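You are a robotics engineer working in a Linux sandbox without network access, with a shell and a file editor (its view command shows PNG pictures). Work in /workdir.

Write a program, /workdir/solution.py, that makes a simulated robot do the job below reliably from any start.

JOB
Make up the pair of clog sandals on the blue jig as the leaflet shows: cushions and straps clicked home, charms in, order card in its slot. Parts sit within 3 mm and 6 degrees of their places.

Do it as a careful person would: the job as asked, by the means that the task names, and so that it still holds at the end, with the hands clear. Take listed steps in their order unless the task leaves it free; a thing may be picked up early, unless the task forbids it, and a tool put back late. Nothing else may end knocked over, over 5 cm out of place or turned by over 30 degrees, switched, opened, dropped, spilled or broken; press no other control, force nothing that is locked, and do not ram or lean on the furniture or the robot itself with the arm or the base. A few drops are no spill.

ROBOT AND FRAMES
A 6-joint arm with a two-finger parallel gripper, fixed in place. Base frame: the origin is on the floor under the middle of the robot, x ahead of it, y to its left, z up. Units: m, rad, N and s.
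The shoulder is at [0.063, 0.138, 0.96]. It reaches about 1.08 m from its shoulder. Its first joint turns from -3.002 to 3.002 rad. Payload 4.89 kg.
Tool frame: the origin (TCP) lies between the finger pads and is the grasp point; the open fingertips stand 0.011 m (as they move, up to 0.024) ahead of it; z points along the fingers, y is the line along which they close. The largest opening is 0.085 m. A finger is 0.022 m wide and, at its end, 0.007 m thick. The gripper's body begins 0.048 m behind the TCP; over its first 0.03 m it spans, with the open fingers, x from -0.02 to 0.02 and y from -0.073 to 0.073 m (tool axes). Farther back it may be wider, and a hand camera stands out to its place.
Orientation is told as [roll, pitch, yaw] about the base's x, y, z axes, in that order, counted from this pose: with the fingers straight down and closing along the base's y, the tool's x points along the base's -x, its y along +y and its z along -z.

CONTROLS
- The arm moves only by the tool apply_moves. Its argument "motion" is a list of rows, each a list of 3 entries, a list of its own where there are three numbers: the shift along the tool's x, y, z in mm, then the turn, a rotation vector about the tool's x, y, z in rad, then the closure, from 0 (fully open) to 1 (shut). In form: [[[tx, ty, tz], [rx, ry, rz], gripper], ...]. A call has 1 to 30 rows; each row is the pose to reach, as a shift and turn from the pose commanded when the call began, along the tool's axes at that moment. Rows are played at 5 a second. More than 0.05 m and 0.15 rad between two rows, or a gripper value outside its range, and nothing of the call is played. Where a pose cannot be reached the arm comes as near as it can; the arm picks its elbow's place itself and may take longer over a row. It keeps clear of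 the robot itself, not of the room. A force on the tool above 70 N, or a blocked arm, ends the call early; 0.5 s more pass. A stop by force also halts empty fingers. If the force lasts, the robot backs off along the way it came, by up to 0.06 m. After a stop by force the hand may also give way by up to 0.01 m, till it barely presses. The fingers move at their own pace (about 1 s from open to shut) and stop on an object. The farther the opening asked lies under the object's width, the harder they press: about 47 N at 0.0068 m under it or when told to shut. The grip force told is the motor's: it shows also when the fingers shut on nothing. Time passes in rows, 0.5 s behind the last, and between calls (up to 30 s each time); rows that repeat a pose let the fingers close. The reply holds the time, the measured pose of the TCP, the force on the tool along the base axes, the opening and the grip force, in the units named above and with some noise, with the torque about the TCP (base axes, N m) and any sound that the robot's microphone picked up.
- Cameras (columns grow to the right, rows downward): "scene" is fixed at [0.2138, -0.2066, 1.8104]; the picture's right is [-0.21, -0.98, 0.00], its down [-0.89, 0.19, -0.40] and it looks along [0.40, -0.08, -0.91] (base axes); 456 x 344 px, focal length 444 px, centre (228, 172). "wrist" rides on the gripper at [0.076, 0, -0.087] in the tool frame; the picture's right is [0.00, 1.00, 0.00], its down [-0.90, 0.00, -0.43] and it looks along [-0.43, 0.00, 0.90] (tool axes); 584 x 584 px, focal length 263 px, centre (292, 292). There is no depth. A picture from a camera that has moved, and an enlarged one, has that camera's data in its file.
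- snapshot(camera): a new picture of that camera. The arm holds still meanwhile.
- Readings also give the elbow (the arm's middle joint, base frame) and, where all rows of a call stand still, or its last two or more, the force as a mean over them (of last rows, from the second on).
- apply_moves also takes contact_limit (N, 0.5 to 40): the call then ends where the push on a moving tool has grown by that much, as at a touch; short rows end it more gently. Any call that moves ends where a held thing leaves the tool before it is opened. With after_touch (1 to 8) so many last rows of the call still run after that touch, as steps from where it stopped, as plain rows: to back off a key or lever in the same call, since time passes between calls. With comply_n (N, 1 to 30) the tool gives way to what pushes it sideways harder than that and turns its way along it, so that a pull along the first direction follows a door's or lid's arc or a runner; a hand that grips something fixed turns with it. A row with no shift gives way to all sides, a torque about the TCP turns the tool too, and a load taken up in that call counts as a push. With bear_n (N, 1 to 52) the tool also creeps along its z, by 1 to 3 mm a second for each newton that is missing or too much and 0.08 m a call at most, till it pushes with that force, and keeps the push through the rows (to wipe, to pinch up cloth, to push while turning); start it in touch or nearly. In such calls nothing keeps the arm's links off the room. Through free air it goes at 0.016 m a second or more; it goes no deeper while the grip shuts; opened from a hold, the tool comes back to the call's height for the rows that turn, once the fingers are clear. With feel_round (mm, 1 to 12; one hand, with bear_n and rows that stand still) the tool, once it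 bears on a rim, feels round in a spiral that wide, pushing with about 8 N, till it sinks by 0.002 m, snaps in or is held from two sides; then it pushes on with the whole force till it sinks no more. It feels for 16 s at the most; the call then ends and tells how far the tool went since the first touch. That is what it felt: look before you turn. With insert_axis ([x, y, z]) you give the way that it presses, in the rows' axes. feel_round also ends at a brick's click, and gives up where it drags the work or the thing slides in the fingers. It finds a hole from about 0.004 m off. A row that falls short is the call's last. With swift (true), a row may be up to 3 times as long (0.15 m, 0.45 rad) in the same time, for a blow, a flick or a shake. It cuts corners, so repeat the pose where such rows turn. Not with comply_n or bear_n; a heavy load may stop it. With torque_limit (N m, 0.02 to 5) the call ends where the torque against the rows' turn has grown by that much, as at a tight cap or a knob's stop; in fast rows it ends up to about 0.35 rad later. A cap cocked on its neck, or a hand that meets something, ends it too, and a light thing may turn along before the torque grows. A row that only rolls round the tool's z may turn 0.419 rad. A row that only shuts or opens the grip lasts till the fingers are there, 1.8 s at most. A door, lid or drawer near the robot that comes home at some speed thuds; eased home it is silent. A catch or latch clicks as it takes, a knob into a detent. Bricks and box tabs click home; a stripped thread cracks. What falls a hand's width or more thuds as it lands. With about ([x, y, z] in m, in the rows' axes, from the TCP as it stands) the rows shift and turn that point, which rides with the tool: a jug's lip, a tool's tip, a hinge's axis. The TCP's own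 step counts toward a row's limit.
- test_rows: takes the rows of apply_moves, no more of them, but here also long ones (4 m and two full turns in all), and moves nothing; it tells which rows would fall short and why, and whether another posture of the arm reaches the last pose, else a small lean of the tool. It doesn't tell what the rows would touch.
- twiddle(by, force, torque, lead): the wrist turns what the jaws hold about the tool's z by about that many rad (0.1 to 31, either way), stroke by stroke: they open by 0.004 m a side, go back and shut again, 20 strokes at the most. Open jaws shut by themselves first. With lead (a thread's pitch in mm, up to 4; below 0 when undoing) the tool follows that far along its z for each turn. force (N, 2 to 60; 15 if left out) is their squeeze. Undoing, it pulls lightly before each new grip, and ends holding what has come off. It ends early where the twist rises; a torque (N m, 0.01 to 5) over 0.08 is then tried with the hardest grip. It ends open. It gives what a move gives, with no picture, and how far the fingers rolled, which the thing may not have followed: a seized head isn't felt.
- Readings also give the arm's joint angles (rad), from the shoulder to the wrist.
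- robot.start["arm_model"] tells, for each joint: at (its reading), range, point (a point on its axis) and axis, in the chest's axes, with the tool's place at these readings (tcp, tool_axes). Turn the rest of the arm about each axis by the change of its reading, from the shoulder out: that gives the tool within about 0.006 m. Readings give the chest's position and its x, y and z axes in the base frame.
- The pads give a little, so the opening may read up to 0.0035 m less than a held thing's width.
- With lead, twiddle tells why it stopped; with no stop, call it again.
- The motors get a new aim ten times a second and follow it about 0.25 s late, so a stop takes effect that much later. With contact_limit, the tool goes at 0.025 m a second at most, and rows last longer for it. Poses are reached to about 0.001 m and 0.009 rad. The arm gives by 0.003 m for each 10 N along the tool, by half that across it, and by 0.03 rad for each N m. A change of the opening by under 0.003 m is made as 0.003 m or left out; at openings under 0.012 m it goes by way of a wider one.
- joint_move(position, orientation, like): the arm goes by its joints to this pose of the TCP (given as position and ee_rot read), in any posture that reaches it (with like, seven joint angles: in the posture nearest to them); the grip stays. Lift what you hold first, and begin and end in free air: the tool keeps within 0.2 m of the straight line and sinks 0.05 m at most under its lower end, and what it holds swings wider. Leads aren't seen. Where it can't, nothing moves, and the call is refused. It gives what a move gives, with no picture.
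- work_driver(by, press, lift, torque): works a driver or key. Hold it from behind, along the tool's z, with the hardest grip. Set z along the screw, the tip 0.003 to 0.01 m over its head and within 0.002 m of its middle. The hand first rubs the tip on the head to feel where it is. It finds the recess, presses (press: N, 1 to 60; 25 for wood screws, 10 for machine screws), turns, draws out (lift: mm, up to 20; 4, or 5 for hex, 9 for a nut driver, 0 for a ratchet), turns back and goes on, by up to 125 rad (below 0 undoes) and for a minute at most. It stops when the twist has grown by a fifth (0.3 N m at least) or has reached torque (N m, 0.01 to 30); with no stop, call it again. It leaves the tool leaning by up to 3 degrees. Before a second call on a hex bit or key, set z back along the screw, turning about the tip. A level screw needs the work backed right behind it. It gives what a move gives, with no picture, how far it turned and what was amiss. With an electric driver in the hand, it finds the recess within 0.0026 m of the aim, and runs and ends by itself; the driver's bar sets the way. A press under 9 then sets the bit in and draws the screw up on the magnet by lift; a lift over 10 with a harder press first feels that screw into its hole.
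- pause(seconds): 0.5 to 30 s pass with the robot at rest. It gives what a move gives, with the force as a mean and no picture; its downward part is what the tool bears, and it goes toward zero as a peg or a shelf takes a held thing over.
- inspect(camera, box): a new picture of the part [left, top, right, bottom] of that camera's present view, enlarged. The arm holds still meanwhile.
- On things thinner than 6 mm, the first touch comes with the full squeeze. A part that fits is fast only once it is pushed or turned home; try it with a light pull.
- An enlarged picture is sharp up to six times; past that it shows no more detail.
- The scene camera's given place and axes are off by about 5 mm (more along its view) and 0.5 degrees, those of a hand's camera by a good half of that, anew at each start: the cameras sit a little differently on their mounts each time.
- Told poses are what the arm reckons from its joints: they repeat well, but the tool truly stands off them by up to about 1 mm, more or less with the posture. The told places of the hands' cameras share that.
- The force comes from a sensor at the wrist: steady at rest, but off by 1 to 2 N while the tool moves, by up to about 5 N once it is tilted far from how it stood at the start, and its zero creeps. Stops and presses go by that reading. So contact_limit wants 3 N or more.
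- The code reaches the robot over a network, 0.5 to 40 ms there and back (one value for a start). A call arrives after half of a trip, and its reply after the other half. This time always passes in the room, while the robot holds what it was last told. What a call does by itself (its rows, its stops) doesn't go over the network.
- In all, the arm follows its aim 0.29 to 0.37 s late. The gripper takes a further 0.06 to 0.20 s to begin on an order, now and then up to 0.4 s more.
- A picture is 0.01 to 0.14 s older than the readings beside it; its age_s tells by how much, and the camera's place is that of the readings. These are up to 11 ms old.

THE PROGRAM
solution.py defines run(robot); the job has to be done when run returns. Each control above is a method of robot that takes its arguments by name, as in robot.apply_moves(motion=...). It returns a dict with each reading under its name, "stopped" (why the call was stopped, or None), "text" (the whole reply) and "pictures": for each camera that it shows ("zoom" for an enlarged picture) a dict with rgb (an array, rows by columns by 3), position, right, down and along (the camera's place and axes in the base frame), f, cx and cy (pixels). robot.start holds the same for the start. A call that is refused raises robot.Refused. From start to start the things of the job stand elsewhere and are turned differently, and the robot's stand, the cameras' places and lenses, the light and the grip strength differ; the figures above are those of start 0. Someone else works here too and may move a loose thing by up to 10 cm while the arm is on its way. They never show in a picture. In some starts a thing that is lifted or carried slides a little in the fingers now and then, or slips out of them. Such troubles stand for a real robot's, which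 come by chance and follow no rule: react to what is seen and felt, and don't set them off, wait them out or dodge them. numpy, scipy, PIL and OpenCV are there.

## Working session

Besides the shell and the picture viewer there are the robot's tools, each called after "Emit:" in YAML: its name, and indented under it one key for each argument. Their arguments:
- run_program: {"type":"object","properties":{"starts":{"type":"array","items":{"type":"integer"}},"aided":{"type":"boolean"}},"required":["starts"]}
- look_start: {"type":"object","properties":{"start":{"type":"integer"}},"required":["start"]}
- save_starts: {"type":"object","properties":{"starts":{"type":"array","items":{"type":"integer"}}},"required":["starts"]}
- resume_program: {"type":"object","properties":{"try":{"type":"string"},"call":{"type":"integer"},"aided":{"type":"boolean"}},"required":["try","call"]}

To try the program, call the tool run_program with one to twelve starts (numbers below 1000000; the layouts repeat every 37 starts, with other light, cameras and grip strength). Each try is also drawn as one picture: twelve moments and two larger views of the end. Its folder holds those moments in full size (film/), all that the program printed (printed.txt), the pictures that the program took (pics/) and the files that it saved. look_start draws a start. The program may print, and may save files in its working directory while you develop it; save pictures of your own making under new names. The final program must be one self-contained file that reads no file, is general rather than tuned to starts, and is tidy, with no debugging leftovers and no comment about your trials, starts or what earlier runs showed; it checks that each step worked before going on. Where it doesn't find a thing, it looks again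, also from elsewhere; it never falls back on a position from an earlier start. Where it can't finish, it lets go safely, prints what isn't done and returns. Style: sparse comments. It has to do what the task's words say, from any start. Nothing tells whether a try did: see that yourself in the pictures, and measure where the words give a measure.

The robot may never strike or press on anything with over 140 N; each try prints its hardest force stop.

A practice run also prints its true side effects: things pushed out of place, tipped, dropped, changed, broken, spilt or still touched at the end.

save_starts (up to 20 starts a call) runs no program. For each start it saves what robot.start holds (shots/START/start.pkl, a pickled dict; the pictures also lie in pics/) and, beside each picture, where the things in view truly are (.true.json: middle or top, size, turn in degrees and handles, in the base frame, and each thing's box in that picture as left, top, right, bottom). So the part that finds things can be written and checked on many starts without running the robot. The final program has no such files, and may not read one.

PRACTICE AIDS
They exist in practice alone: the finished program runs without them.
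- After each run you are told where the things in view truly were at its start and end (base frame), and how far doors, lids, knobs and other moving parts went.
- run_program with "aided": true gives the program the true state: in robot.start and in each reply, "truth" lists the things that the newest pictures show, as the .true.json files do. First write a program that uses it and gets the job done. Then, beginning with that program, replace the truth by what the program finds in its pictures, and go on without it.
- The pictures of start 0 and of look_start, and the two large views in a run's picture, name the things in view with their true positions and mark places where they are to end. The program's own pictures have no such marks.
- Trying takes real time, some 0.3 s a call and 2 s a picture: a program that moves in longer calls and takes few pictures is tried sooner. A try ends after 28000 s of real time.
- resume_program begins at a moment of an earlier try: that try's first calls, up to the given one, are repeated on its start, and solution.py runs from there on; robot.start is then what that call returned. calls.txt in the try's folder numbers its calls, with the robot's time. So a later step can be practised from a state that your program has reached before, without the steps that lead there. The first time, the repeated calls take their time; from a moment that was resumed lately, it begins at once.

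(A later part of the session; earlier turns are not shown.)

View /workdir/tmp/a.png

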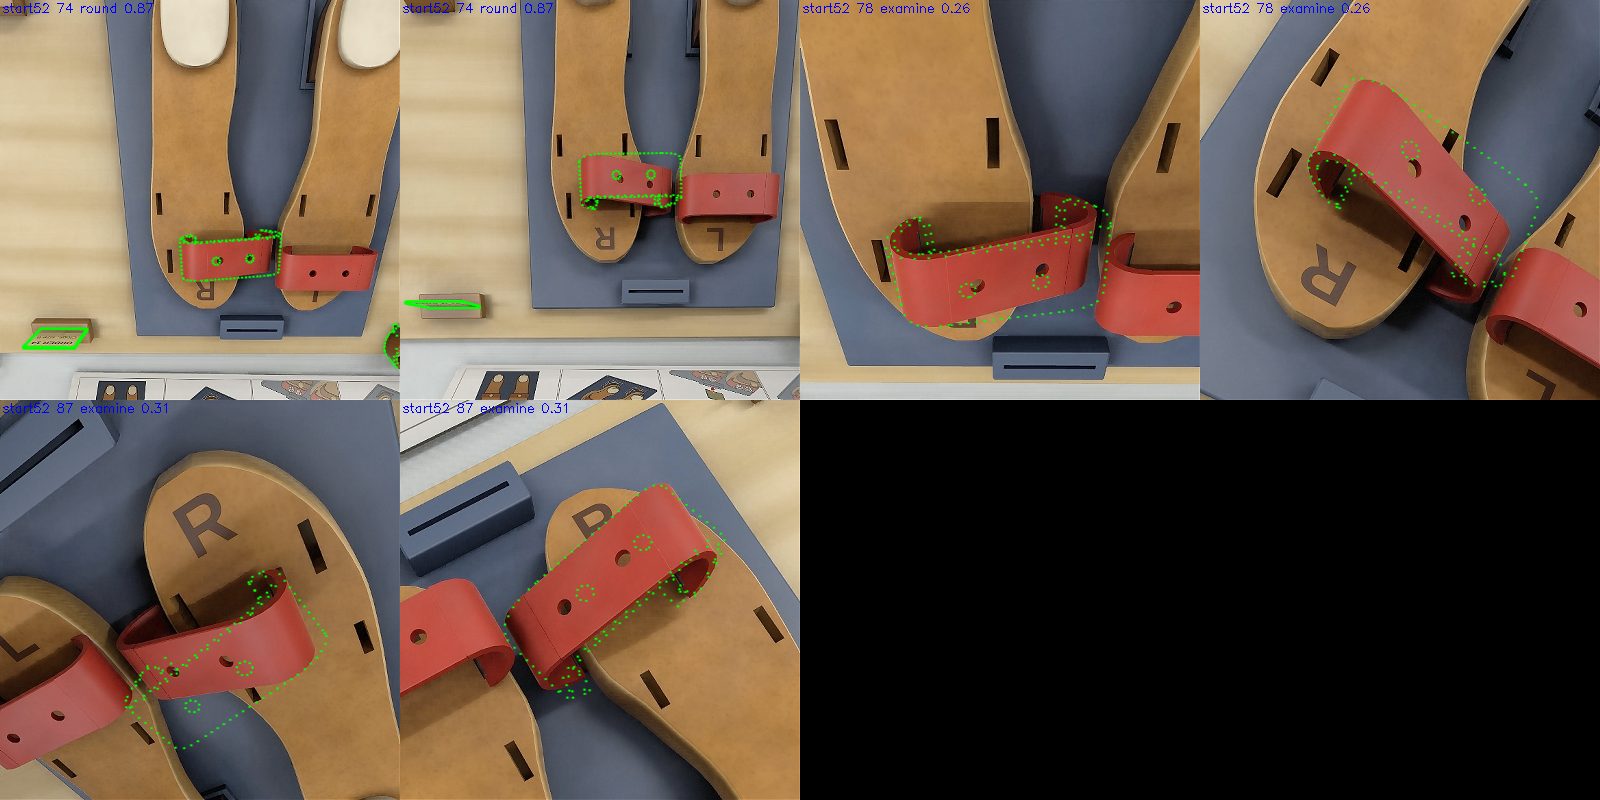

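```bash
cd /workdir; sed -n 1,175p runs/022_start54/log.txt | grep -v "trace" | cut -c1-170 | sed -n 18,150p
```

```text
c60 refit heel tip 0.80 0.96 [-0.1 0.0] -0.08 -> [-98.4 56.4] -0.14
c60    shot 7 refit heel tip 0.80
c60 == right heel tip 1
c66    shot 9 examine heel tip 0.66
c66 examined heel tip 0.66 [-150.9 -287.2 0.1]r[-0.0 -0.0 -167.2] tilt 0.01 moved [-0.6 -1.2 0.0]
c66 plan direct cost 0.07 w 30.00 gap 6.00 short 0.00 slants 0.01 0.00 place [-97.5 -58.8 15.0]r[-0.0 0.0 0.1]
c68    shot 10 hover heel tip 0.93
c68 hover 0.93 [0.6 0.1 -0.0] [-0.0 0.2 0.0]
c70 gripped 30.10 of 30.00 force 37.70 [0.2 -0.6 0.1] None [0.3 0.3 0.1]
c74 DROPPED heel tip [-147.1 -272.7 83.3] holds False
c74 TROUBLE injected drop
c80    shot 11 round left sole 0.93 toe strap 0.81
c80 missing []
c80 == right heel tip 3
c86    shot 13 examine heel tip 0.81
c86 examined heel tip 0.81 [-150.5 -287.4 -0.8]r[0.5 0.1 -166.8] tilt 0.33 moved [1.7 0.1 -3.1]
c86 plan direct cost 0.07 w 30.00 gap 6.00 short 0.00 slants 0.33 0.00 place [-100.0 -58.2 15.0]r[-0.0 0.0 0.0]
c88    shot 14 hover heel tip 0.90
c88 hover 0.90 [0.3 0.6 0.1] [-0.1 0.4 -0.3]
c90 gripped 30.10 of 30.00 force 37.90 [0.3 -0.0 -0.1] None [0.3 -0.4 0.2]
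c94 in hand 0.87 0.87 [0.3 -0.5 -0.3] [-0.4 0.3 -0.2]
c94    shot 15 in hand heel tip 0.87
c96 refit jig 0.42 0.21 [0.7 1.6] 0.09 -> [-0.9 -0.3] 0.12
c96    shot 16 refit jig 0.42
c101    landed 3 [-0.1 0.1 -0.4] [0.2 0.2 -0.1]
c102    lowered [0.0 -0.0 4.1] short 0 [0.4 -0.4 0.1] stopped in row 4: the force on the tool changed by as much a
c103    lowered [-0.1 0.2 3.7] short 0 [0.4 0.0 0.5] stopped in row 5: the force on the tool changed by as much a
c106 in hand 0.84 0.84 [0.0 0.0 -0.1] [-0.0 -0.3 -0.0]
c106    shot 17 in hand heel tip 0.84
c108 refit jig 0.37 0.19 [1.0 1.2] -0.00 -> [-0.6 -0.7] 0.03
c108    shot 18 refit jig 0.37
c110    landed 0 [-0.1 -0.2 0.6] [0.5 0.2 0.1]
c111    lowered [-0.1 -0.2 3.9] short 0 [0.4 -0.4 0.0] stopped in row 4: the force on the tool changed by as much a
c112    lowered [-0.1 0.0 3.6] short 0 [0.2 -0.1 0.6] stopped in row 4: the force on the tool changed by as much a
c113    felt stopped in row 3: it sank and bears again, or is held from two sides; the commanded pose is now the measured one
c113    lowered [-0.2 2.9 -1.0] short 0 [1.5 0.1 7.1] stopped in row 3: it sank and bears again, or is held from t
c116 refit heel tip 0.60 0.94 [0.2 0.5] 0.57 -> [-99.9 -57.8] 0.61
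c116    shot 19 refit heel tip 0.60
c120 refit jig 0.37 0.21 [1.0 0.1] 0.09 -> [-0.6 -1.8] 0.12
c120    shot 20 refit jig 0.37
c120    shot 21 sits heel tip 0.41
c120 sits? 0.41 2.60 2.07 [0.8 1.9 -0.3]
c120 TROUBLE the heel tip does not sit in its place
c126    shot 22 round left sole 0.93 toe strap 0.81
c126 missing []
c126 == right heel tip 5
c132    shot 24 examine heel tip 0.65
c132 examined heel tip 0.65 [-98.5 -56.4 14.7]r[-0.0 -0.1 0.8] tilt 0.06 moved [1.6 1.6 1.3]
c133 refit heel tip 0.34 0.95 [-1.4 -0.6] -0.19 -> [-99.7 -59.6] -0.16
c133    shot 25 refit heel tip 0.34
c137 refit jig 0.39 0.20 [-0.8 0.7] 0.12 -> [-0.6 -2.0] 0.16
c137    shot 26 refit jig 0.39
c137    shot 27 sits heel tip 0.54
c137 sits? 0.54 3.04 1.10 [-0.6 2.5 -0.9]
c137 TROUBLE the heel tip does not sit in its place
c143    shot 28 round left sole 0.93 toe strap 0.81
c143 missing []
c143 == right heel tip 7
c149    shot 30 examine heel tip 0.66
c149 examined heel tip 0.66 [-98.5 -56.3 14.6]r[-0.0 -0.1 0.7] tilt 0.06 moved [1.6 1.7 1.1]
c149 plan direct cost 0.07 w 30.00 gap 6.00 short 0.00 slants 0.06 0.00 place [-98.3 -59.0 15.0]r[-0.0 0.0 0.0]
c151    shot 31 hover heel tip 0.85
c151 hover 0.85 [-0.9 0.9 -0.1] [-0.3 -0.1 0.3]
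c153 gripped 30.10 of 30.00 force 31.10 [2.0 -0.2 0.6] None [0.5 0.1 0.6]
c156 in hand 0.86 0.86 [0.2 -0.7 0.7] [-0.2 0.2 0.3]
c156    shot 32 in hand heel tip 0.86
c158 refit jig 0.43 0.21 [0.1 -0.8] -0.06 -> [0.3 -3.5] -0.03
c158    shot 33 refit jig 0.43
c163    landed 3 [0.0 -0.1 -0.4] [-0.1 -0.0 -0.0]
c164    lowered [-0.1 -0.0 3.8] short 0 [0.3 -0.4 0.5] stopped in row 4: the force on the tool changed by as much a
c165    lowered [0.0 -0.0 3.8] short 0 [0.4 -0.4 0.6] stopped in row 4: the force on the tool changed by as much a
c168 in hand 0.85 0.85 [-0.0 -0.0 -0.0] [-0.0 -0.1 0.1]
c168    shot 34 in hand heel tip 0.85
c170 refit jig 0.44 0.19 [0.1 -0.6] -0.06 -> [0.3 -3.3] -0.03
c170    shot 35 refit jig 0.44
c173    landed 1 [0.0 -0.1 -0.1] [-0.2 0.0 -0.1]
c174    lowered [0.1 -0.3 4.0] short 0 [0.0 -0.4 0.8] stopped in row 4: the force on the tool changed by as much a
c175    lowered [0.3 -0.4 4.0] short 0 [0.1 -0.6 1.3] stopped in row 5: the force on the tool changed by as much a
c176    felt stopped in row 3: it sank and bears again, or is held from two sides; the commanded pose is now the measured one
c176    lowered [-2.1 0.9 1.3] short 0 [0.6 1.1 7.2] stopped in row 3: it sank and bears again, or is held from t
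c179 in hand 0.69 0.84 [-1.7 0.0 -0.2] [-0.1 -5.0 -0.0]
c179    shot 36 in hand heel tip 0.84
c181 in hand 0.82 0.82 [0.0 0.0 -0.0] [-0.0 -0.0 -0.0]
c181    shot 37 in hand heel tip 0.82
c183 refit jig 0.47 0.22 [-0.1 -0.9] -0.06 -> [0.1 -3.6] -0.03
c183    shot 38 refit jig 0.47
c187    landed 2 [0.2 0.1 -0.4] [-0.1 -0.1 -0.0]
c188    lowered [0.3 -0.3 3.7] short 0 [0.1 -0.3 0.2] stopped in row 4: the force on the tool changed by as much a
c189    lowered [0.4 -0.3 3.7] short 0 [0.5 -0.1 1.0] stopped in row 4: the force on the tool changed by as much a
c190    felt stopped in row 3: it sank and bears again, or is held from two sides; the commanded pose is now the measured one
c190    lowered [-2.3 3.8 -0.3] short 0 [-1.4 0.0 7.5] stopped in row 3: it sank and bears again, or is held from t
c193 refit heel tip 0.49 0.95 [-0.8 1.7] -0.07 -> [-99.3 -58.2] -0.10
c193    shot 39 refit heel tip 0.49
c197 refit jig 0.38 0.21 [-0.2 0.5] 0.09 -> [-0.2 -3.1] 0.06
c197    shot 40 refit jig 0.38
c197    shot 41 sits heel tip 0.47
c197 sits? 0.47 0.97 3.60 [-0.5 0.5 0.8]
c200    touch -4.36
c201    press [-0.6 -0.9 -4.5] [-1.3 0.6 7.4] 0
c202    press [-0.6 -0.9 -4.7] [-3.6 1.5 15.8] 0
c204 refit heel tip 0.51 0.98 [-0.8 1.9] 0.54 -> [-99.3 -58.0] 0.51
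c204    shot 42 refit heel tip 0.51
c208 refit jig 0.34 0.21 [-0.3 1.1] 0.07 -> [-0.2 -2.5] 0.04
c208    shot 43 refit jig 0.34
c208    shot 44 sits heel tip 0.44
c208 sits? 0.44 1.06 3.17 [-0.2 0.3 0.8]
c208 TROUBLE the heel tip does not sit in its place
c214    shot 45 round left sole 0.93 toe strap 0.81
c214 missing []
c214 == right heel tip 9
c220    shot 47 examine heel tip 0.67
c220 examined heel tip 0.67 [-98.0 -57.0 14.7]r[-0.1 0.0 1.9] tilt 0.05 moved [0.6 3.6 -1.1]
c221 refit heel tip 0.48 0.95 [-1.5 0.5] -0.53 -> [-99.4 -58.5] -0.42
c221    shot 48 refit heel tip 0.48
c225 refit jig 0.38 0.21 [-1.1 0.4] 0.10 -> [-0.6 -2.1] 0.20
c225    shot 49 refit jig 0.38
c225    shot 50 sits heel tip 0.50
c225 sits? 0.50 1.88 1.47 [-0.5 1.3 -0.9]
c225 TROUBLE the heel tip does not sit in its place
c231    shot 51 round left sole 0.93 toe strap 0.81
c231 missing []
c231 == right heel tip 11
c237    shot 53 examine heel tip 0.63
c237 examined heel tip 0.63 [-97.9 -57.2 14.7]r[-0.1 -0.0 2.1] tilt 0.06 moved [1.8 1.9 1.0]
c237 plan direct cost 0.07 w 30.00 gap 6.00 short 0.00 slants 0.06 0.00 place [-97.9 -58.9 15.0]r[-0.0 0.0 0.1]
c239    shot 54 hover heel tip 0.87
c239 hover 0.87 [-1.2 0.9 -0.1] [-0.2 -0.1 -0.0]
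c241 gripped 30.10 of 30.00 force 37.30 [-0.1 -0.2 0.1] None [0.7 -0.4 0.2]
c244 in hand 0.85 0.85 [0.1 -0.7 0.7] [-0.0 0.0 0.3]
c244    shot 55 in hand heel tip 0.85
c246 refit jig 0.37 0.21 [-0.2 -0.1] -0.10 -> [0.3 -2.6] 0.01
c246    shot 56 refit jig 0.37
c249    landed 1 [-0.3 -0.2 0.5] [0.0 0.2 0.2]
```

```bash
cd /workdir; cat dev/geom.py dev/vision.py
```

```text
from copy import copy
import numpy as np
import cv2
from scipy.spatial.transform import Rotation

EX, EY, EZ = np.eye(3)
NEAREST = 30.0


def unit(v):
    v = np.asarray(v, float)
    return v / np.maximum(np.linalg.norm(v, axis=-1, keepdims=True), 1e-12)


def turn(vector):
    return cv2.Rodrigues(np.asarray(vector, float))[0]


def rotvec(R):
    return Rotation.from_matrix(R[:3, :3]).as_rotvec()


def pose(p=(0, 0, 0), R=None):
    T = np.eye(4)
    T[:3, 3] = p
    if R is not None:
        T[:3, :3] = R
    return T


def spin(axis, degrees):
    return pose(R=turn(unit(axis) * np.radians(degrees)))


def inv(T):
    return pose(-T[:3, :3].T @ T[:3, 3], T[:3, :3].T)


def apply(T, points):
    return np.asarray(points, float) @ T[:3, :3].T + T[:3, 3]


def nudge(T, step):
    """Shift T by step[:3] and turn it about its own origin by step[3:], in the outer axes."""
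    return pose(T[:3, 3] + step[:3], turn(step[3:]) @ T[:3, :3])


def offset(A, B):
    """The nudge that takes A to B."""
    return np.r_[B[:3, 3] - A[:3, 3], rotvec(B[:3, :3] @ A[:3, :3].T)]


def angle(a, b):
    return np.degrees(np.arccos(np.clip(np.dot(unit(a), unit(b)), -1, 1)))


def level(outline, z):
    outline = np.asarray(outline, float)
    return np.c_[outline, np.full(len(outline), float(z))]


def circle(r, x=0.0, y=0.0, n=20):
    a = np.arange(n) * 2 * np.pi / n
    return np.c_[x + r * np.cos(a), y + r * np.sin(a)]


def rectangle(x0, x1, y0, y1):
    return np.array([[x0, y0], [x1, y0], [x1, y1], [x0, y1]], float)


class Shape:
    """A triangle mesh with its edges and the outlines of marks and holes on it."""

    def __init__(self):
        self.triangles, self.paints, self.lines = [], [], []

    def loft(self, rings, paint=0):
        rings = np.array(rings, float)
        m, n = rings.shape[:2]
        V = rings.reshape(-1, 3)
        faces = [[i * n + j, i * n + (j + 1) % n, (i + 1) * n + (j + 1) % n, (i + 1) * n + j]
                 for i in range(m - 1) for j in range(n)]
        faces += [list(range(n))[::-1], list(range((m - 1) * n, m * n))]
        areas = [np.cross(V[f], np.roll(V[f], -1, 0)).sum(0) for f in faces]
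        sign = np.sign(sum(a @ V[f[0]] for a, f in zip(areas, faces)))
        sides = {}
        for f, area in zip(faces, areas):
            f = f if sign > 0 else f[::-1]
            if len(f) == 4:
                self.triangles += [V[f[:3]], V[[f[0], f[2], f[3]]]]
            else:
                self.triangles += [np.array([V[f].mean(0), V[a], V[b]]) for a, b in zip(f, f[1:] + f[:1])]
            for a, b in zip(f, f[1:] + f[:1]):
                sides.setdefault((min(a, b), max(a, b)), []).append(unit(area * sign))
        self.paints += [paint] * (len(self.triangles) - len(self.paints))
        for (a, b), (n1, n2) in sides.items():
            self.lines.append(np.r_[V[a], V[b], n1, n2, n1 @ n2 < 0.6, paint])
        return self

    def box(self, x0, x1, y0, y1, z0, z1, paint=0):
        return self.loft([level(rectangle(x0, x1, y0, y1), z) for z in (z0, z1)], paint)

    def lathe(self, profile, x=0.0, y=0.0, n=20, paint=0):
        return self.loft([level(circle(r, x, y, n), z) for r, z in profile], paint)

    def mark(self, ring, normal=EZ, closed=True):
        for a, b in list(zip(ring, np.roll(ring, -1, 0)))[:None if closed else -1]:
            self.lines.append(np.r_[a, b, normal, normal, 2, -1])
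        return self

    def done(self):
        self.triangles, self.paints = np.array(self.triangles), np.array(self.paints)
        lines = np.array(self.lines)
        self.a, self.b, self.n1, self.n2 = (lines[:, i:i + 3] for i in (0, 3, 6, 9))
        self.crease, self.paint = lines[:, 12].astype(int), lines[:, 13].astype(int)
        t = self.triangles
        self.normals = np.cross(t[:, 1] - t[:, 0], t[:, 2] - t[:, 0])
        self.vertices = np.unique(t.reshape(-1, 3).round(3), axis=0)
        volumes = np.linalg.det(t)
        self.centroid = volumes @ t.sum(1) / (4 * volumes.sum())
        return self

    def dust(self, step):
        """Points all over the surface, about that far apart, the corners among them."""
        points = [self.vertices]
        for t in self.triangles:
            n = int(np.linalg.norm(t - np.roll(t, 1, 0), axis=1).max() / step * 1.5) + 1
            points.append(np.array([(i, j, n - i - j) for i in range(n + 1) for j in range(n + 1 - i)]) / n @ t)
        points = np.concatenate(points)
        return points[np.unique(np.rint(points / step), axis=0, return_index=True)[1]]

    def hides(self, eye, points, slack=0.4):
        """Which points this shape hides from the eye, all in the shape's frame."""
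        front = np.einsum('ij,ij->i', self.normals, eye - self.triangles[:, 0]) > 0
        t, normals = self.triangles[front] - eye, self.normals[front]
        rays = points - eye
        inside = np.ones((len(points), len(t)), bool)
        for i in range(3):
            inside &= rays @ np.cross(t[:, i], t[:, (i + 1) % 3]).T < 0
        i, j = np.nonzero(inside)
        part = np.einsum('ij,ij->i', normals[j], t[j, 0]) / np.einsum('ij,ij->i', normals[j], rays[i])
        hidden = np.zeros(len(points), bool)
        hidden[i[(part > 0) & ((1 - part) * np.linalg.norm(rays[i], axis=1) > slack)]] = True
        return hidden


class View:
    """A picture with its camera: T takes camera axes (right, down, along) to the outer frame."""

    def __init__(self, picture, T):
        self.T, self.rgb = T, np.asarray(picture['rgb'])
        self.f, self.centre = picture['f'], np.array([picture['cx'], picture['cy']]) - 0.5
        self.tone = cv2.GaussianBlur((self.rgb.astype(np.float32) / 255) ** 2, (0, 0), 0.9)
        self.blockers, self.odds = [], None

    def seen_from(self, frame):
        view = copy(self)
        view.T, view.blockers = inv(frame) @ self.T, [(shape, inv(frame) @ T) for shape, T in self.blockers]
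        return view

    def project(self, points):
        q = (np.asarray(points, float) - self.T[:3, 3]) @ self.T[:3, :3]
        return q[..., :2] / np.maximum(q[..., 2:], 1e-3) * self.f + self.centre

    def rays(self, pixels):
        q = (np.asarray(pixels, float) - self.centre) / self.f
        return unit(np.concatenate([q, np.ones_like(q[..., :1])], -1) @ self.T[:3, :3].T)

    def on_plane(self, pixels, z):
        rays = self.rays(pixels)
        return self.T[:3, 3] + rays * ((z - self.T[2, 3]) / np.minimum(rays[..., 2:], -1e-3))

    def contains(self, pixels, border=2):
        size = np.array(self.rgb.shape[1::-1])
        return ((pixels > border) & (pixels < size - 1 - border)).all(-1)

    def scale(self, point):
        """Pixels for each millimetre at that point."""
        return self.f / max((point - self.T[:3, 3]) @ self.T[:3, 2], 1.0)


def sample(image, pixels):
    pixels = pixels.astype(np.float32)
    return cv2.remap(image, pixels[..., 0], pixels[..., 1], cv2.INTER_LINEAR, borderMode=cv2.BORDER_REPLICATE)


def draw(canvas, shape, T, view, corner=(0, 0), zoom=1.0, paint=None):
    """Paint the shape into the canvas, which shows the picture from that corner on at that zoom."""
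    T = inv(view.T) @ T
    triangles = apply(T, shape.triangles)
    front = np.nonzero((np.einsum('ij,ij->i', shape.normals @ T[:3, :3].T, triangles[:, 0]) < 0)
                       & (triangles[..., 2].max(1) > NEAREST))[0]
    front = front[np.argsort(-np.linalg.norm(triangles[front].mean(1), axis=1))]

    def pixels(q):
        flat = (q[..., :2] / np.maximum(q[..., 2:], NEAREST) * view.f + view.centre - corner + 0.5) * zoom - 0.5
        return np.int32(flat * 16)

    cut = (triangles[front, :, 2].min(1) < NEAREST).tolist()
    for i, outline, own, behind in zip(front, pixels(triangles[front]), shape.paints[front].tolist(), cut):
        if behind:
            ring = []
            for a, b in zip(triangles[i], np.roll(triangles[i], -1, 0)):
                ring += [a] if a[2] > NEAREST else []
                ring += [a + (b - a) * (NEAREST - a[2]) / (b[2] - a[2])] if (a[2] > NEAREST) != (b[2] > NEAREST) else []
            outline = pixels(np.array(ring))
        cv2.fillConvexPoly(canvas, outline, own if paint is None else paint, 8, 4)
    return canvas


def edge_points(shape, T, view, count=260, creases=True, others=()):
    """Visible points on the shape's edges: edge numbers, places along them, and kinds (0 outline, 1 crease, 2 mark)."""
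    eye = apply(inv(T), view.T[:3, 3])
    sight = unit(eye - shape.a)
    f1, f2 = (np.einsum('ij,ij->i', n, sight) for n in (shape.n1, shape.n2))
    kind = np.where((f1 > 0) != (f2 > 0), 0, -1)
    kind[(shape.crease == 1) & (f1 > 0.1) & (f2 > 0.1) & creases] = 1
    kind[(shape.crease == 2) & (f1 > 0.25)] = 2
    k = np.nonzero(kind >= 0)[0]
    length = np.linalg.norm(view.project(apply(T, shape.a[k])) - view.project(apply(T, shape.b[k])), axis=1)
    length = np.minimum(length, 1500) * np.array([1, 0.6, 1.5])[kind[k]]
    ends = np.cumsum(length)
    at = (np.arange(count) + 0.5) / count * ends[-1]
    i = np.searchsorted(ends, at)
    part = 1 - (ends[i] - at) / length[i]
    k = k[i]
    points = shape.a[k] + part[:, None] * (shape.b[k] - shape.a[k])
    outer = apply(T, points)
    keep = view.contains(view.project(outer)) & ~shape.hides(eye, points)
    for other, To in [*view.blockers, *others]:
        keep &= ~other.hides(apply(inv(To), view.T[:3, 3]), apply(inv(To), outer))
    return k[keep], part[keep], kind[k[keep]]


def edge_frame(shape, T, view, k, part):
    """Places, pixels and outward picture normals of edge points."""
    along = shape.b[k] - shape.a[k]
    points = apply(T, shape.a[k] + part[:, None] * along)
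    pixels = view.project(points)
    tangent = unit(view.project(points + 0.1 * unit(along) @ T[:3, :3].T) - pixels)
    normal = np.c_[-tangent[:, 1], tangent[:, 0]]
    out = view.project(points + 0.1 * (shape.n1[k] + shape.n2[k]) @ T[:3, :3].T) - pixels
    return points, pixels, normal * np.where((normal * out).sum(1) < 0, -1, 1)[:, None]


def find_edges(view, pixels, normal, reach, paints=None):
    """For each point, how far along its normal the likeliest edge lies, and its contrast."""
    n = int(np.ceil(reach)) + 2
    steps = np.arange(-n, n + 1.0)
    line = pixels[:, None] + steps[:, None] * normal[:, None]
    side = np.c_[-normal[:, 1], normal[:, 0]][:, None] * 1.5
    tone = sum(sample(view.tone, line + s * side) for s in (-1, 0, 1)) / 3
    change = tone[:, 2:] - tone[:, :-2]
    grey = change.mean(2, keepdims=True)
    slope = np.sqrt(grey[..., 0] ** 2 + 2 * ((change - grey) ** 2).sum(2))
    light = (tone[:, 4:] + tone[:, :-4]).mean(2) + 0.03
    left, mid, right = slope[:, :-2], slope[:, 1:-1], slope[:, 2:]
    steps = steps[2:-2]
    contrast = np.where((mid >= left) & (mid > right), mid / light, 0)
    score = contrast / (contrast + 0.15) * np.exp(-0.7 * (steps / reach) ** 2)
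    if paints is not None and view.odds is not None:
        for paint in np.unique(paints[(paints >= 0) & (paints < len(view.odds))]):
            odds = np.tanh(sample(view.odds[paint], line[paints == paint]) / 2)
            score[paints == paint] *= 1 + 0.35 * (odds[:, :-4] - odds[:, 4:])
    i, j = np.arange(len(pixels)), score.argmax(1)
    bend = np.minimum(left[i, j] - 2 * mid[i, j] + right[i, j], -1e-9)
    return steps[j] + np.clip(0.5 * (left[i, j] - right[i, j]) / bend, -0.5, 0.5), contrast[i, j]
from parts import *


def slide(shape, T, view, reach):
    """The picture shift, up to reach pixels, that lays the shape's edges best on the picture's."""
    k, part, _ = edge_points(shape, T, view, 200, creases=False)
    if len(k) < 10:
        return np.zeros(2)
    _, pixels, normal = edge_frame(shape, T, view, k, part)
    pitch = max(1.0, reach / 16)
    tone = cv2.GaussianBlur(np.sqrt(view.tone), (0, 0), pitch * 0.7)
    grid = np.arange(-reach, reach + 0.1, pitch)
    shifts = np.stack(np.meshgrid(grid, grid), -1).reshape(-1, 1, 2)
    a, b = (sample(tone, pixels + shifts + s * pitch * normal) for s in (-1, 1))
    contrast = np.linalg.norm(a - b, axis=2) / ((a + b).mean(2) + 0.1)
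    return shifts[(contrast / (contrast + 0.15)).mean(1).argmax(), 0]


def slips(shape, T, view, pivot, count=3):
    """The likeliest poses of a part that has slid between the pads, from T; all in the tool's frame."""
    k, part, _ = edge_points(shape, T, view, 200, creases=False)
    if len(k) < 10:
        return []
    points, _, normal = edge_frame(shape, T, view, k, part)
    pitch = max(1.0, 0.5 * view.scale(pivot))
    tone = cv2.GaussianBlur(np.sqrt(view.tone), (0, 0), pitch * 0.7)
    shifts = np.array([(x, 0, z) for x in range(-10, 11) for z in range(-5, 16)], float)
    reach = np.linalg.norm((points - pivot)[:, ::2], axis=1).max()
    found = []
    for tilt in np.arange(-0.45, 0.45, max(1.2 / reach, 0.02)):
        R = turn(EY * tilt)
        pixels = view.project((points - pivot) @ R.T + pivot + shifts[:, None])
        a, b = (sample(tone, pixels + s * pitch * normal) for s in (-1, 1))
        contrast = np.linalg.norm(a - b, axis=2) / ((a + b).mean(2) + 0.1)
        scores = (contrast / (contrast + 0.15)).mean(1)
        found.append((scores.max(), tilt, pose(pivot + shifts[scores.argmax()], R) @ pose(-pivot) @ T))
    best = []
    for _, tilt, P in sorted(found, key=lambda f: -f[0]):
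        if len(best) < count and all(abs(tilt - other) * reach > 3 for other, _ in best):
            best.append((tilt, P))
    return [P for _, P in best]


def match_edges(shape, T, view, reach, shift=0.0, count=260, others=()):
    """Points on the shape's edges with the picture edges found for them: points, targets, normals, weights."""
    k, part, kind = edge_points(shape, T, view, count, others=others)
    if len(k) == 0:
        return np.zeros((0, 3)), np.zeros((0, 2)), np.zeros((0, 2)), np.zeros(0)
    points, pixels, normal = edge_frame(shape, T, view, k, part)
    along, contrast = find_edges(view, pixels + shift, normal, reach, np.where(kind == 0, shape.paint[k], -1))
    weight = contrast ** 2 / (contrast ** 2 + 0.06 ** 2) * np.array([1, 0.4, 1])[kind]
    return points, pixels + shift + along[:, None] * normal, normal, weight


FREE = np.array([30, 30, 30, 1, 1, 1.0])
FLAT = np.array([30, 30, 30, 1e-4, 1e-4, 1.0])


class Fit:
    def __init__(self, T, score, seen):
        self.T, self.score, self.seen = T, score, seen


def refine(shape, T, views, reaches, spread=FREE, count=260, others=()):
    """Fit the shape's pose to the pictures. Reaches are in millimetres; spread is the doubt about the given pose."""
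    first = T
    for reach in reaches:
        matches = []
        for view in views:
            scale = view.scale(T[:3, 3])
            points, *rest = match_edges(shape, T, view, max(2.0, reach * scale), count=count, others=others)
            matches.append((view, scale, apply(inv(T), points), *rest))
        for _ in range(3):
            H, g = np.diag(1 / spread ** 2), offset(T, first) / spread ** 2
            for view, scale, points, targets, normal, weight in matches:
                points = apply(T, points)
                q = apply(inv(view.T), points)
                slope = np.c_[normal, -(normal * q[:, :2]).sum(1) / q[:, 2]] * (view.f / q[:, 2:]) @ view.T[:3, :3].T
                J = np.c_[slope, np.cross(points - T[:3, 3], slope)] / scale
                error = ((targets - view.project(points)) * normal).sum(1) / scale
                width = max(reach / 2.5, 0.8 / scale)
                w = weight / (1 + (error / width) ** 2) ** 1.5 / (8 * width ** 2)
                H, g = H + J.T @ (J * w[:, None]), g + J.T @ (w * error)
            T = nudge(T, np.linalg.solve(H, g))
    return Fit(T, *agreement(shape, T, views, count, others))


def agreement(shape, T, views, count=260, others=()):
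    """The share of the shape's visible outline that lies on an edge of the pictures, and how much of it shows."""
    hits = []
    for view in views:
        k, part, _ = edge_points(shape, T, view, count, False, others)
        if len(k):
            _, pixels, normal = edge_frame(shape, T, view, k, part)
            near = max(1.2, 0.4 * view.scale(T[:3, 3]))
            along, contrast = find_edges(view, pixels, normal, 2 * near)
            hits.append(contrast ** 2 / (contrast ** 2 + 0.05 ** 2) / (1 + (along / near) ** 4))
    hits = np.concatenate(hits + [np.zeros(0)])
    return (hits.mean() if len(hits) > 15 else 0.0), len(hits) / (count * len(views))
```

```bash
cd /workdir; grep "jig" runs/022_start54/log.txt | grep -v shot | head -40 | cut -c1-150; python3 dev/shots.py 022_start54:16,21,12,8 -s 400 -c 4
```

```text
c15 jig [423.1 -360.5 749.6]r[-0.0 0.0 -45.1] 0.31 mount [-1.6 -3.7 6.8]r[-0.4 0.2 0.4]
c37 trace jig 0.81 0.92 moved 0.22 -> [-0.1 0.1] -0.02
c51 refit jig 0.63 0.29 [0.1 -0.1] -0.06 -> [0.1 -0.1] -0.06
c62 trace jig 0.73 0.94 moved 2.84 -> [0.9 -2.3] 0.10
c82 trace jig 0.81 0.87 moved 2.67 -> [-1.6 -1.9] 0.03
c96 refit jig 0.42 0.21 [0.7 1.6] 0.09 -> [-0.9 -0.3] 0.12
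c108 refit jig 0.37 0.19 [1.0 1.2] -0.00 -> [-0.6 -0.7] 0.03
c120 refit jig 0.37 0.21 [1.0 0.1] 0.09 -> [-0.6 -1.8] 0.12
c128 trace jig 0.76 0.90 moved 1.94 -> [0.2 -2.7] 0.03
c137 refit jig 0.39 0.20 [-0.8 0.7] 0.12 -> [-0.6 -2.0] 0.16
c145 trace jig 0.78 0.90 moved 0.18 -> [0.2 -2.8] 0.06
c158 refit jig 0.43 0.21 [0.1 -0.8] -0.06 -> [0.3 -3.5] -0.03
c170 refit jig 0.44 0.19 [0.1 -0.6] -0.06 -> [0.3 -3.3] -0.03
c183 refit jig 0.47 0.22 [-0.1 -0.9] -0.06 -> [0.1 -3.6] -0.03
c197 refit jig 0.38 0.21 [-0.2 0.5] 0.09 -> [-0.2 -3.1] 0.06
c208 refit jig 0.34 0.21 [-0.3 1.1] 0.07 -> [-0.2 -2.5] 0.04
c216 trace jig 0.77 0.89 moved 1.67 -> [0.5 -2.4] 0.11
c225 refit jig 0.38 0.21 [-1.1 0.4] 0.10 -> [-0.6 -2.1] 0.20
c233 trace jig 0.76 0.90 moved 0.24 -> [0.4 -2.6] 0.11
c246 refit jig 0.37 0.21 [-0.2 -0.1] -0.10 -> [0.3 -2.6] 0.01
c256 refit jig 0.44 0.19 [-0.3 -0.9] -0.08 -> [0.2 -3.3] 0.03
c271 refit jig 0.60 0.21 [-0.3 1.3] -0.05 -> [0.2 -1.1] 0.05
c273 trace jig 0.74 0.92 moved 2.47 -> [0.2 -3.3] 0.16
c334 refit jig 0.36 0.33 [-1.0 1.4] -0.03 -> [-0.8 -1.9] 0.13
c336 trace jig 0.75 0.89 moved 1.74 -> [0.1 -1.8] 0.08
c358 trace jig 0.75 0.90 moved 1.39 -> [-0.1 -2.9] 0.16
c378 trace jig 0.77 0.87 moved 1.13 -> [-0.5 -3.8] 0.12
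c402 trace jig 0.75 0.86 moved 2.03 -> [-0.2 -1.2] 0.07
c422 trace jig 0.73 0.74 moved 0.34 -> [-0.0 -1.3] 0.08
c479 trace jig 0.80 0.63 moved 0.30 -> [0.0 -1.2] 0.09
c509 trace jig 0.74 0.63 moved 2.13 -> [-0.1 -3.1] 0.13
c538 trace jig 0.75 0.60 moved 1.15 -> [0.7 -2.5] 0.09
c583 trace jig 0.78 0.63 moved 0.56 -> [0.4 -3.1] 0.15
c604 trace jig 0.80 0.57 moved 1.39 -> [-0.9 -4.0] 0.17
c624 trace jig 0.78 0.59 moved 0.51 -> [-0.6 -3.9] 0.11
c641 trace jig 0.79 0.61 moved 2.49 -> [-2.6 -2.4] 0.22
c662 trace jig 0.75 0.60 moved 3.55 -> [0.8 -2.6] 0.15
c678 trace jig 0.80 0.65 moved 1.65 -> [0.3 -1.3] 0.07
c709 trace jig 0.74 0.62 moved 2.23 -> [0.2 -3.2] 0.16
c729 trace jig 0.78 0.60 moved 2.08 -> [1.0 -1.8] 0.02
```

View /workdir/tmp/a.png

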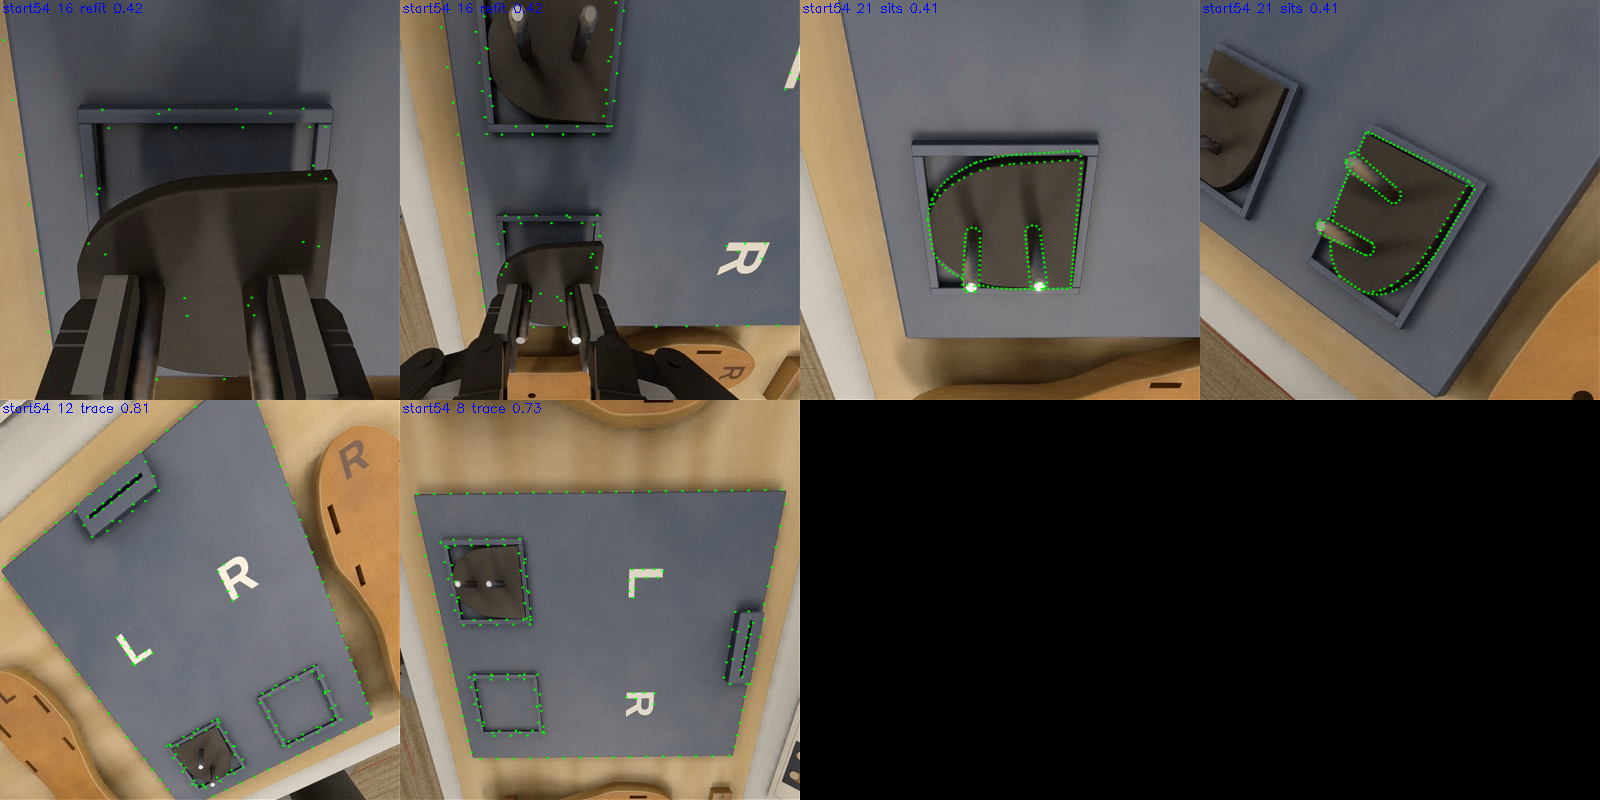

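```bash
cd /workdir; cat dev/survey.py; for d in runs/02[12]_*; do echo "$(basename $d) $(grep -m1 ' jig \[' $d/log.txt | cut -d' ' -f8-) $(grep 'trace jig' $d/log.txt | grep -v shot | awk '{s+=$7; n++; if($7>m)m=$7} END{if(n) print "moved mean",s/n,"max",m}')"; done
```

```text
from plan import *
from scipy.optimize import least_squares


def blue_patches(view):
    """Outlines of the bluest patches in a picture, whatever the colour of the light."""
    rgb = cv2.GaussianBlur(view.rgb.astype(np.float32), (0, 0), 1.2) + 4
    cast = np.where((rgb.mean(2) < 170) & (rgb.mean(2) > 25), np.log(rgb[..., 2] / rgb[..., 0]), -9)
    patches = []
    for drop in (0.2, 0.3, 0.12):
        mask = cv2.morphologyEx(np.uint8(cast > np.percentile(cast, 99) - drop), cv2.MORPH_OPEN, np.ones((5, 5)))
        outlines = cv2.findContours(mask, cv2.RETR_EXTERNAL, cv2.CHAIN_APPROX_NONE)[0]
        patches += [c[:, 0].astype(float) for c in sorted(outlines, key=cv2.contourArea, reverse=True)[:2] if len(c) > 60]
    return patches


def jig_in(view):
    """The jig's pose if the whole of it shows in this picture; its height follows from its size."""
    for outline in blue_patches(view):
        eye = view.T[:3, 3]
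        flat = view.on_plane(outline, eye[2] - 400)[:, :2].astype(np.float32)
        centre, size, turned = cv2.minAreaRect(flat)
        if not view.contains(outline).all() or abs(max(size) / min(size) - 1.25) > 0.08:
            continue
        if cv2.contourArea(cv2.convexHull(flat)) < 0.93 * size[0] * size[1]:
            continue
        top = eye + (np.r_[centre, eye[2] - 400] - eye) * np.sqrt(300 * 240 / (size[0] * size[1]))
        yaw = turned + (90 if size[1] > size[0] else 0)
        fits = [refine(JIG, pose(top - JIG_TOP * EZ) @ spin(EZ, yaw + flip), [view], (8, 5, 3, 2), FLAT)
                for flip in (0, 180)]
        best = max(fits, key=lambda fit: fit.score)
        if best.score > 0.6:
            return best.T
    return None


def find_jig(hand):
    shoulder, scene = hand.arm.shoulder, hand.robot.start['pictures']['scene']
    scene = View(scene, picture_pose(scene))
    aims = [scene.on_plane(outline, shoulder[2] - 200).mean(0) for outline in blue_patches(scene)[:2]]
    aims = [aim for aim in aims if 300 < np.linalg.norm(aim - shoulder) < 1000]
    aims += [shoulder + turn(EZ * a) @ [600, 0, 0] for a in (-0.5, 0, -1, 0.5, -1.5, 1)]
    for aim in aims:
        for _ in range(2):
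            above = hand.arm.with_roll(np.r_[aim[:2], shoulder[2] + 130], -EZ, 0.0)
            raised = pose(np.r_[hand.aim[:2, 3], above[2, 3]], hand.aim[:3, :3])
            hand.play(hand.line(raised) + hand.sweep(raised, above) + [above])
            view = hand.look()
            T = jig_in(view)
            if T is not None:
                return T
            patches = blue_patches(view)
            if not patches:
                break
            aim = view.on_plane(patches[0], shoulder[2] - 200).mean(0)
            if not 300 < np.linalg.norm(aim - shoulder) < 900:
                break
    return None


def calibrate(hand):
    """Find the camera's true mount from the fingertips and from several views of the jig, and the jig with it."""
    marks, views = np.array([[20, -75, 15], [20, 75, 15], [150, -75, 15], [150, 75, 15]]), []
    for x, y, z, yaw in ((20, 0, 150, 0), (60, 130, 130, 0), (60, -130, 130, 0), (170, 0, 190, 0),
                         (60, 0, 130, 80), (60, 0, 130, -80)):
        T = pose([x, y, z], turn(EZ * np.radians(yaw)) @ DOWNWARD)
        hand.play(hand.sweep(hand.aim, T) + [T])
        views.append(hand.look(marks, 8))
        if len(views) == 1:
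            pads = pads_shape(FULL_OPEN)
            fingers = hand.look(apply(hand.T, pads.vertices), 6)
            fingers.blockers = fingers.blockers[1:]
    hand.told_error = np.mean([view.told_error for view in views], 0)
    tools = [nudge(view.tool, -hand.told_error) for view in [fingers] + views]
    for view, tool in zip([fingers] + views, tools):
        view.blockers = [(shape, tool) for shape, _ in view.blockers]
    shapes = [pads] + [JIG] * len(views)

    def arrange(x):
        for view, tool in zip([fingers] + views, tools):
            view.T = tool @ MOUNT @ pose(x[:3], turn(x[3:6] / 100))
        return [tools[0]] + [pose(x[6:9], turn(EZ * x[9] / 100))] * len(views)

    def misfit(x):
        out = []
        for i, (view, T, (points, targets, normal, weight)) in enumerate(zip([fingers] + views, arrange(x), matches)):
            error = ((view.project(apply(T, points)) - targets) * normal).sum(1)
            out.append(error * np.sqrt(weight) * (1.0 if i == 0 else 0.5))
        return np.concatenate(out + [x * 0.1])

    x = np.zeros(10)
    for reach in (None, 6, 4, 3, 3):
        matches = []
        for view, shape, T in zip([fingers] + views, shapes, arrange(x)):
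            shift = slide(shape, T, view, 40) if reach is None else 0.0
            points, *rest = match_edges(shape, T, view, reach or 8, shift, 500)
            matches.append((apply(inv(T), points), *rest))
        x = least_squares(misfit, x, loss='soft_l1' if reach is None else 'cauchy', f_scale=0.5).x
    hand.mount = MOUNT @ pose(x[:3], turn(x[3:6] / 100))
    jig = arrange(x)[1]
    return jig, float(np.median(np.abs(misfit(x))))
021_start10 0.20 mount [-2.0 -0.8 -1.3]r[0.0 0.1 -0.3] moved mean 0.626364 max 0.92
021_start14 0.25 mount [0.7 3.2 -1.5]r[0.1 -0.1 -0.2] moved mean 0.590435 max 1.28
021_start15 0.20 mount [-1.6 1.0 -0.6]r[0.1 0.3 -0.1] moved mean 0.648077 max 1.42
021_start16 0.19 mount [-0.4 -0.1 3.6]r[0.1 0.0 -0.1] moved mean 0.454783 max 0.99
021_start18 0.22 mount [-2.9 -0.6 0.5]r[0.1 -0.1 -0.3] moved mean 0.605417 max 0.90
021_start38 0.22 mount [-3.7 -1.8 1.0]r[-0.1 -0.0 0.2] moved mean 0.5696 max 0.83
021_start39 0.19 mount [2.7 2.0 -2.2]r[-0.1 0.1 0.3] moved mean 0.727857 max 1.22
021_start40 0.22 mount [-1.9 -1.2 -1.4]r[0.1 -0.0 -0.3] moved mean 0.669091 max 1.13
021_start41 0.20 mount [-0.6 -0.5 -2.2]r[-0.1 -0.0 -0.1] moved mean 0.467143 max 0.94
021_start43 0.20 mount [-1.6 0.9 -3.3]r[0.3 -0.1 0.2] moved mean 0.507727 max 0.69
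021_start44 0.17 mount [1.0 -0.5 6.6]r[-0.1 -0.2 -0.5] moved mean 0.696154 max 1.22
021_start45 0.20 mount [1.4 0.9 4.8]r[-0.1 -0.4 -0.2] moved mean 0.552333 max 0.83
022_start37 0.20 mount [2.9 -0.0 0.8]r[-0.2 0.3 0.0] 
022_start46 0.21 mount [-2.1 -0.4 2.6]r[0.0 0.2 0.2] moved mean 0.455313 max 0.97
022_start47 0.21 mount [0.4 -2.3 -0.4]r[-0.0 0.2 -0.1] 
022_start48 0.25 mount [-1.2 -1.7 -1.8]r[0.2 0.3 -0.1] 
022_start49 0.26 mount [0.5 -3.0 1.1]r[0.2 -0.0 0.3] 
022_start50 0.26 mount [1.3 -3.0 -0.9]r[-0.2 -0.0 -0.3] 
022_start51 0.19 mount [0.6 1.8 2.2]r[-0.0 0.3 -0.1] moved mean 0.627179 max 1.46
022_start52 0.20 mount [2.0 0.9 -1.9]r[0.2 -0.1 -0.1] moved mean 0.510385 max 0.82
022_start53 0.17 mount [-4.4 0.4 -3.9]r[0.1 -0.0 -0.4] 
022_start54 0.31 mount [-1.6 -3.7 6.8]r[-0.4 0.2 0.4] moved mean 1.62639 max 3.77
022_start55 0.20 mount [-1.2 -1.9 2.4]r[-0.3 -0.2 0.1] 
022_start56 0.23 mount [-2.9 -2.2 4.6]r[0.1 -0.0 -0.2] moved mean 0.881935 max 1.46
```

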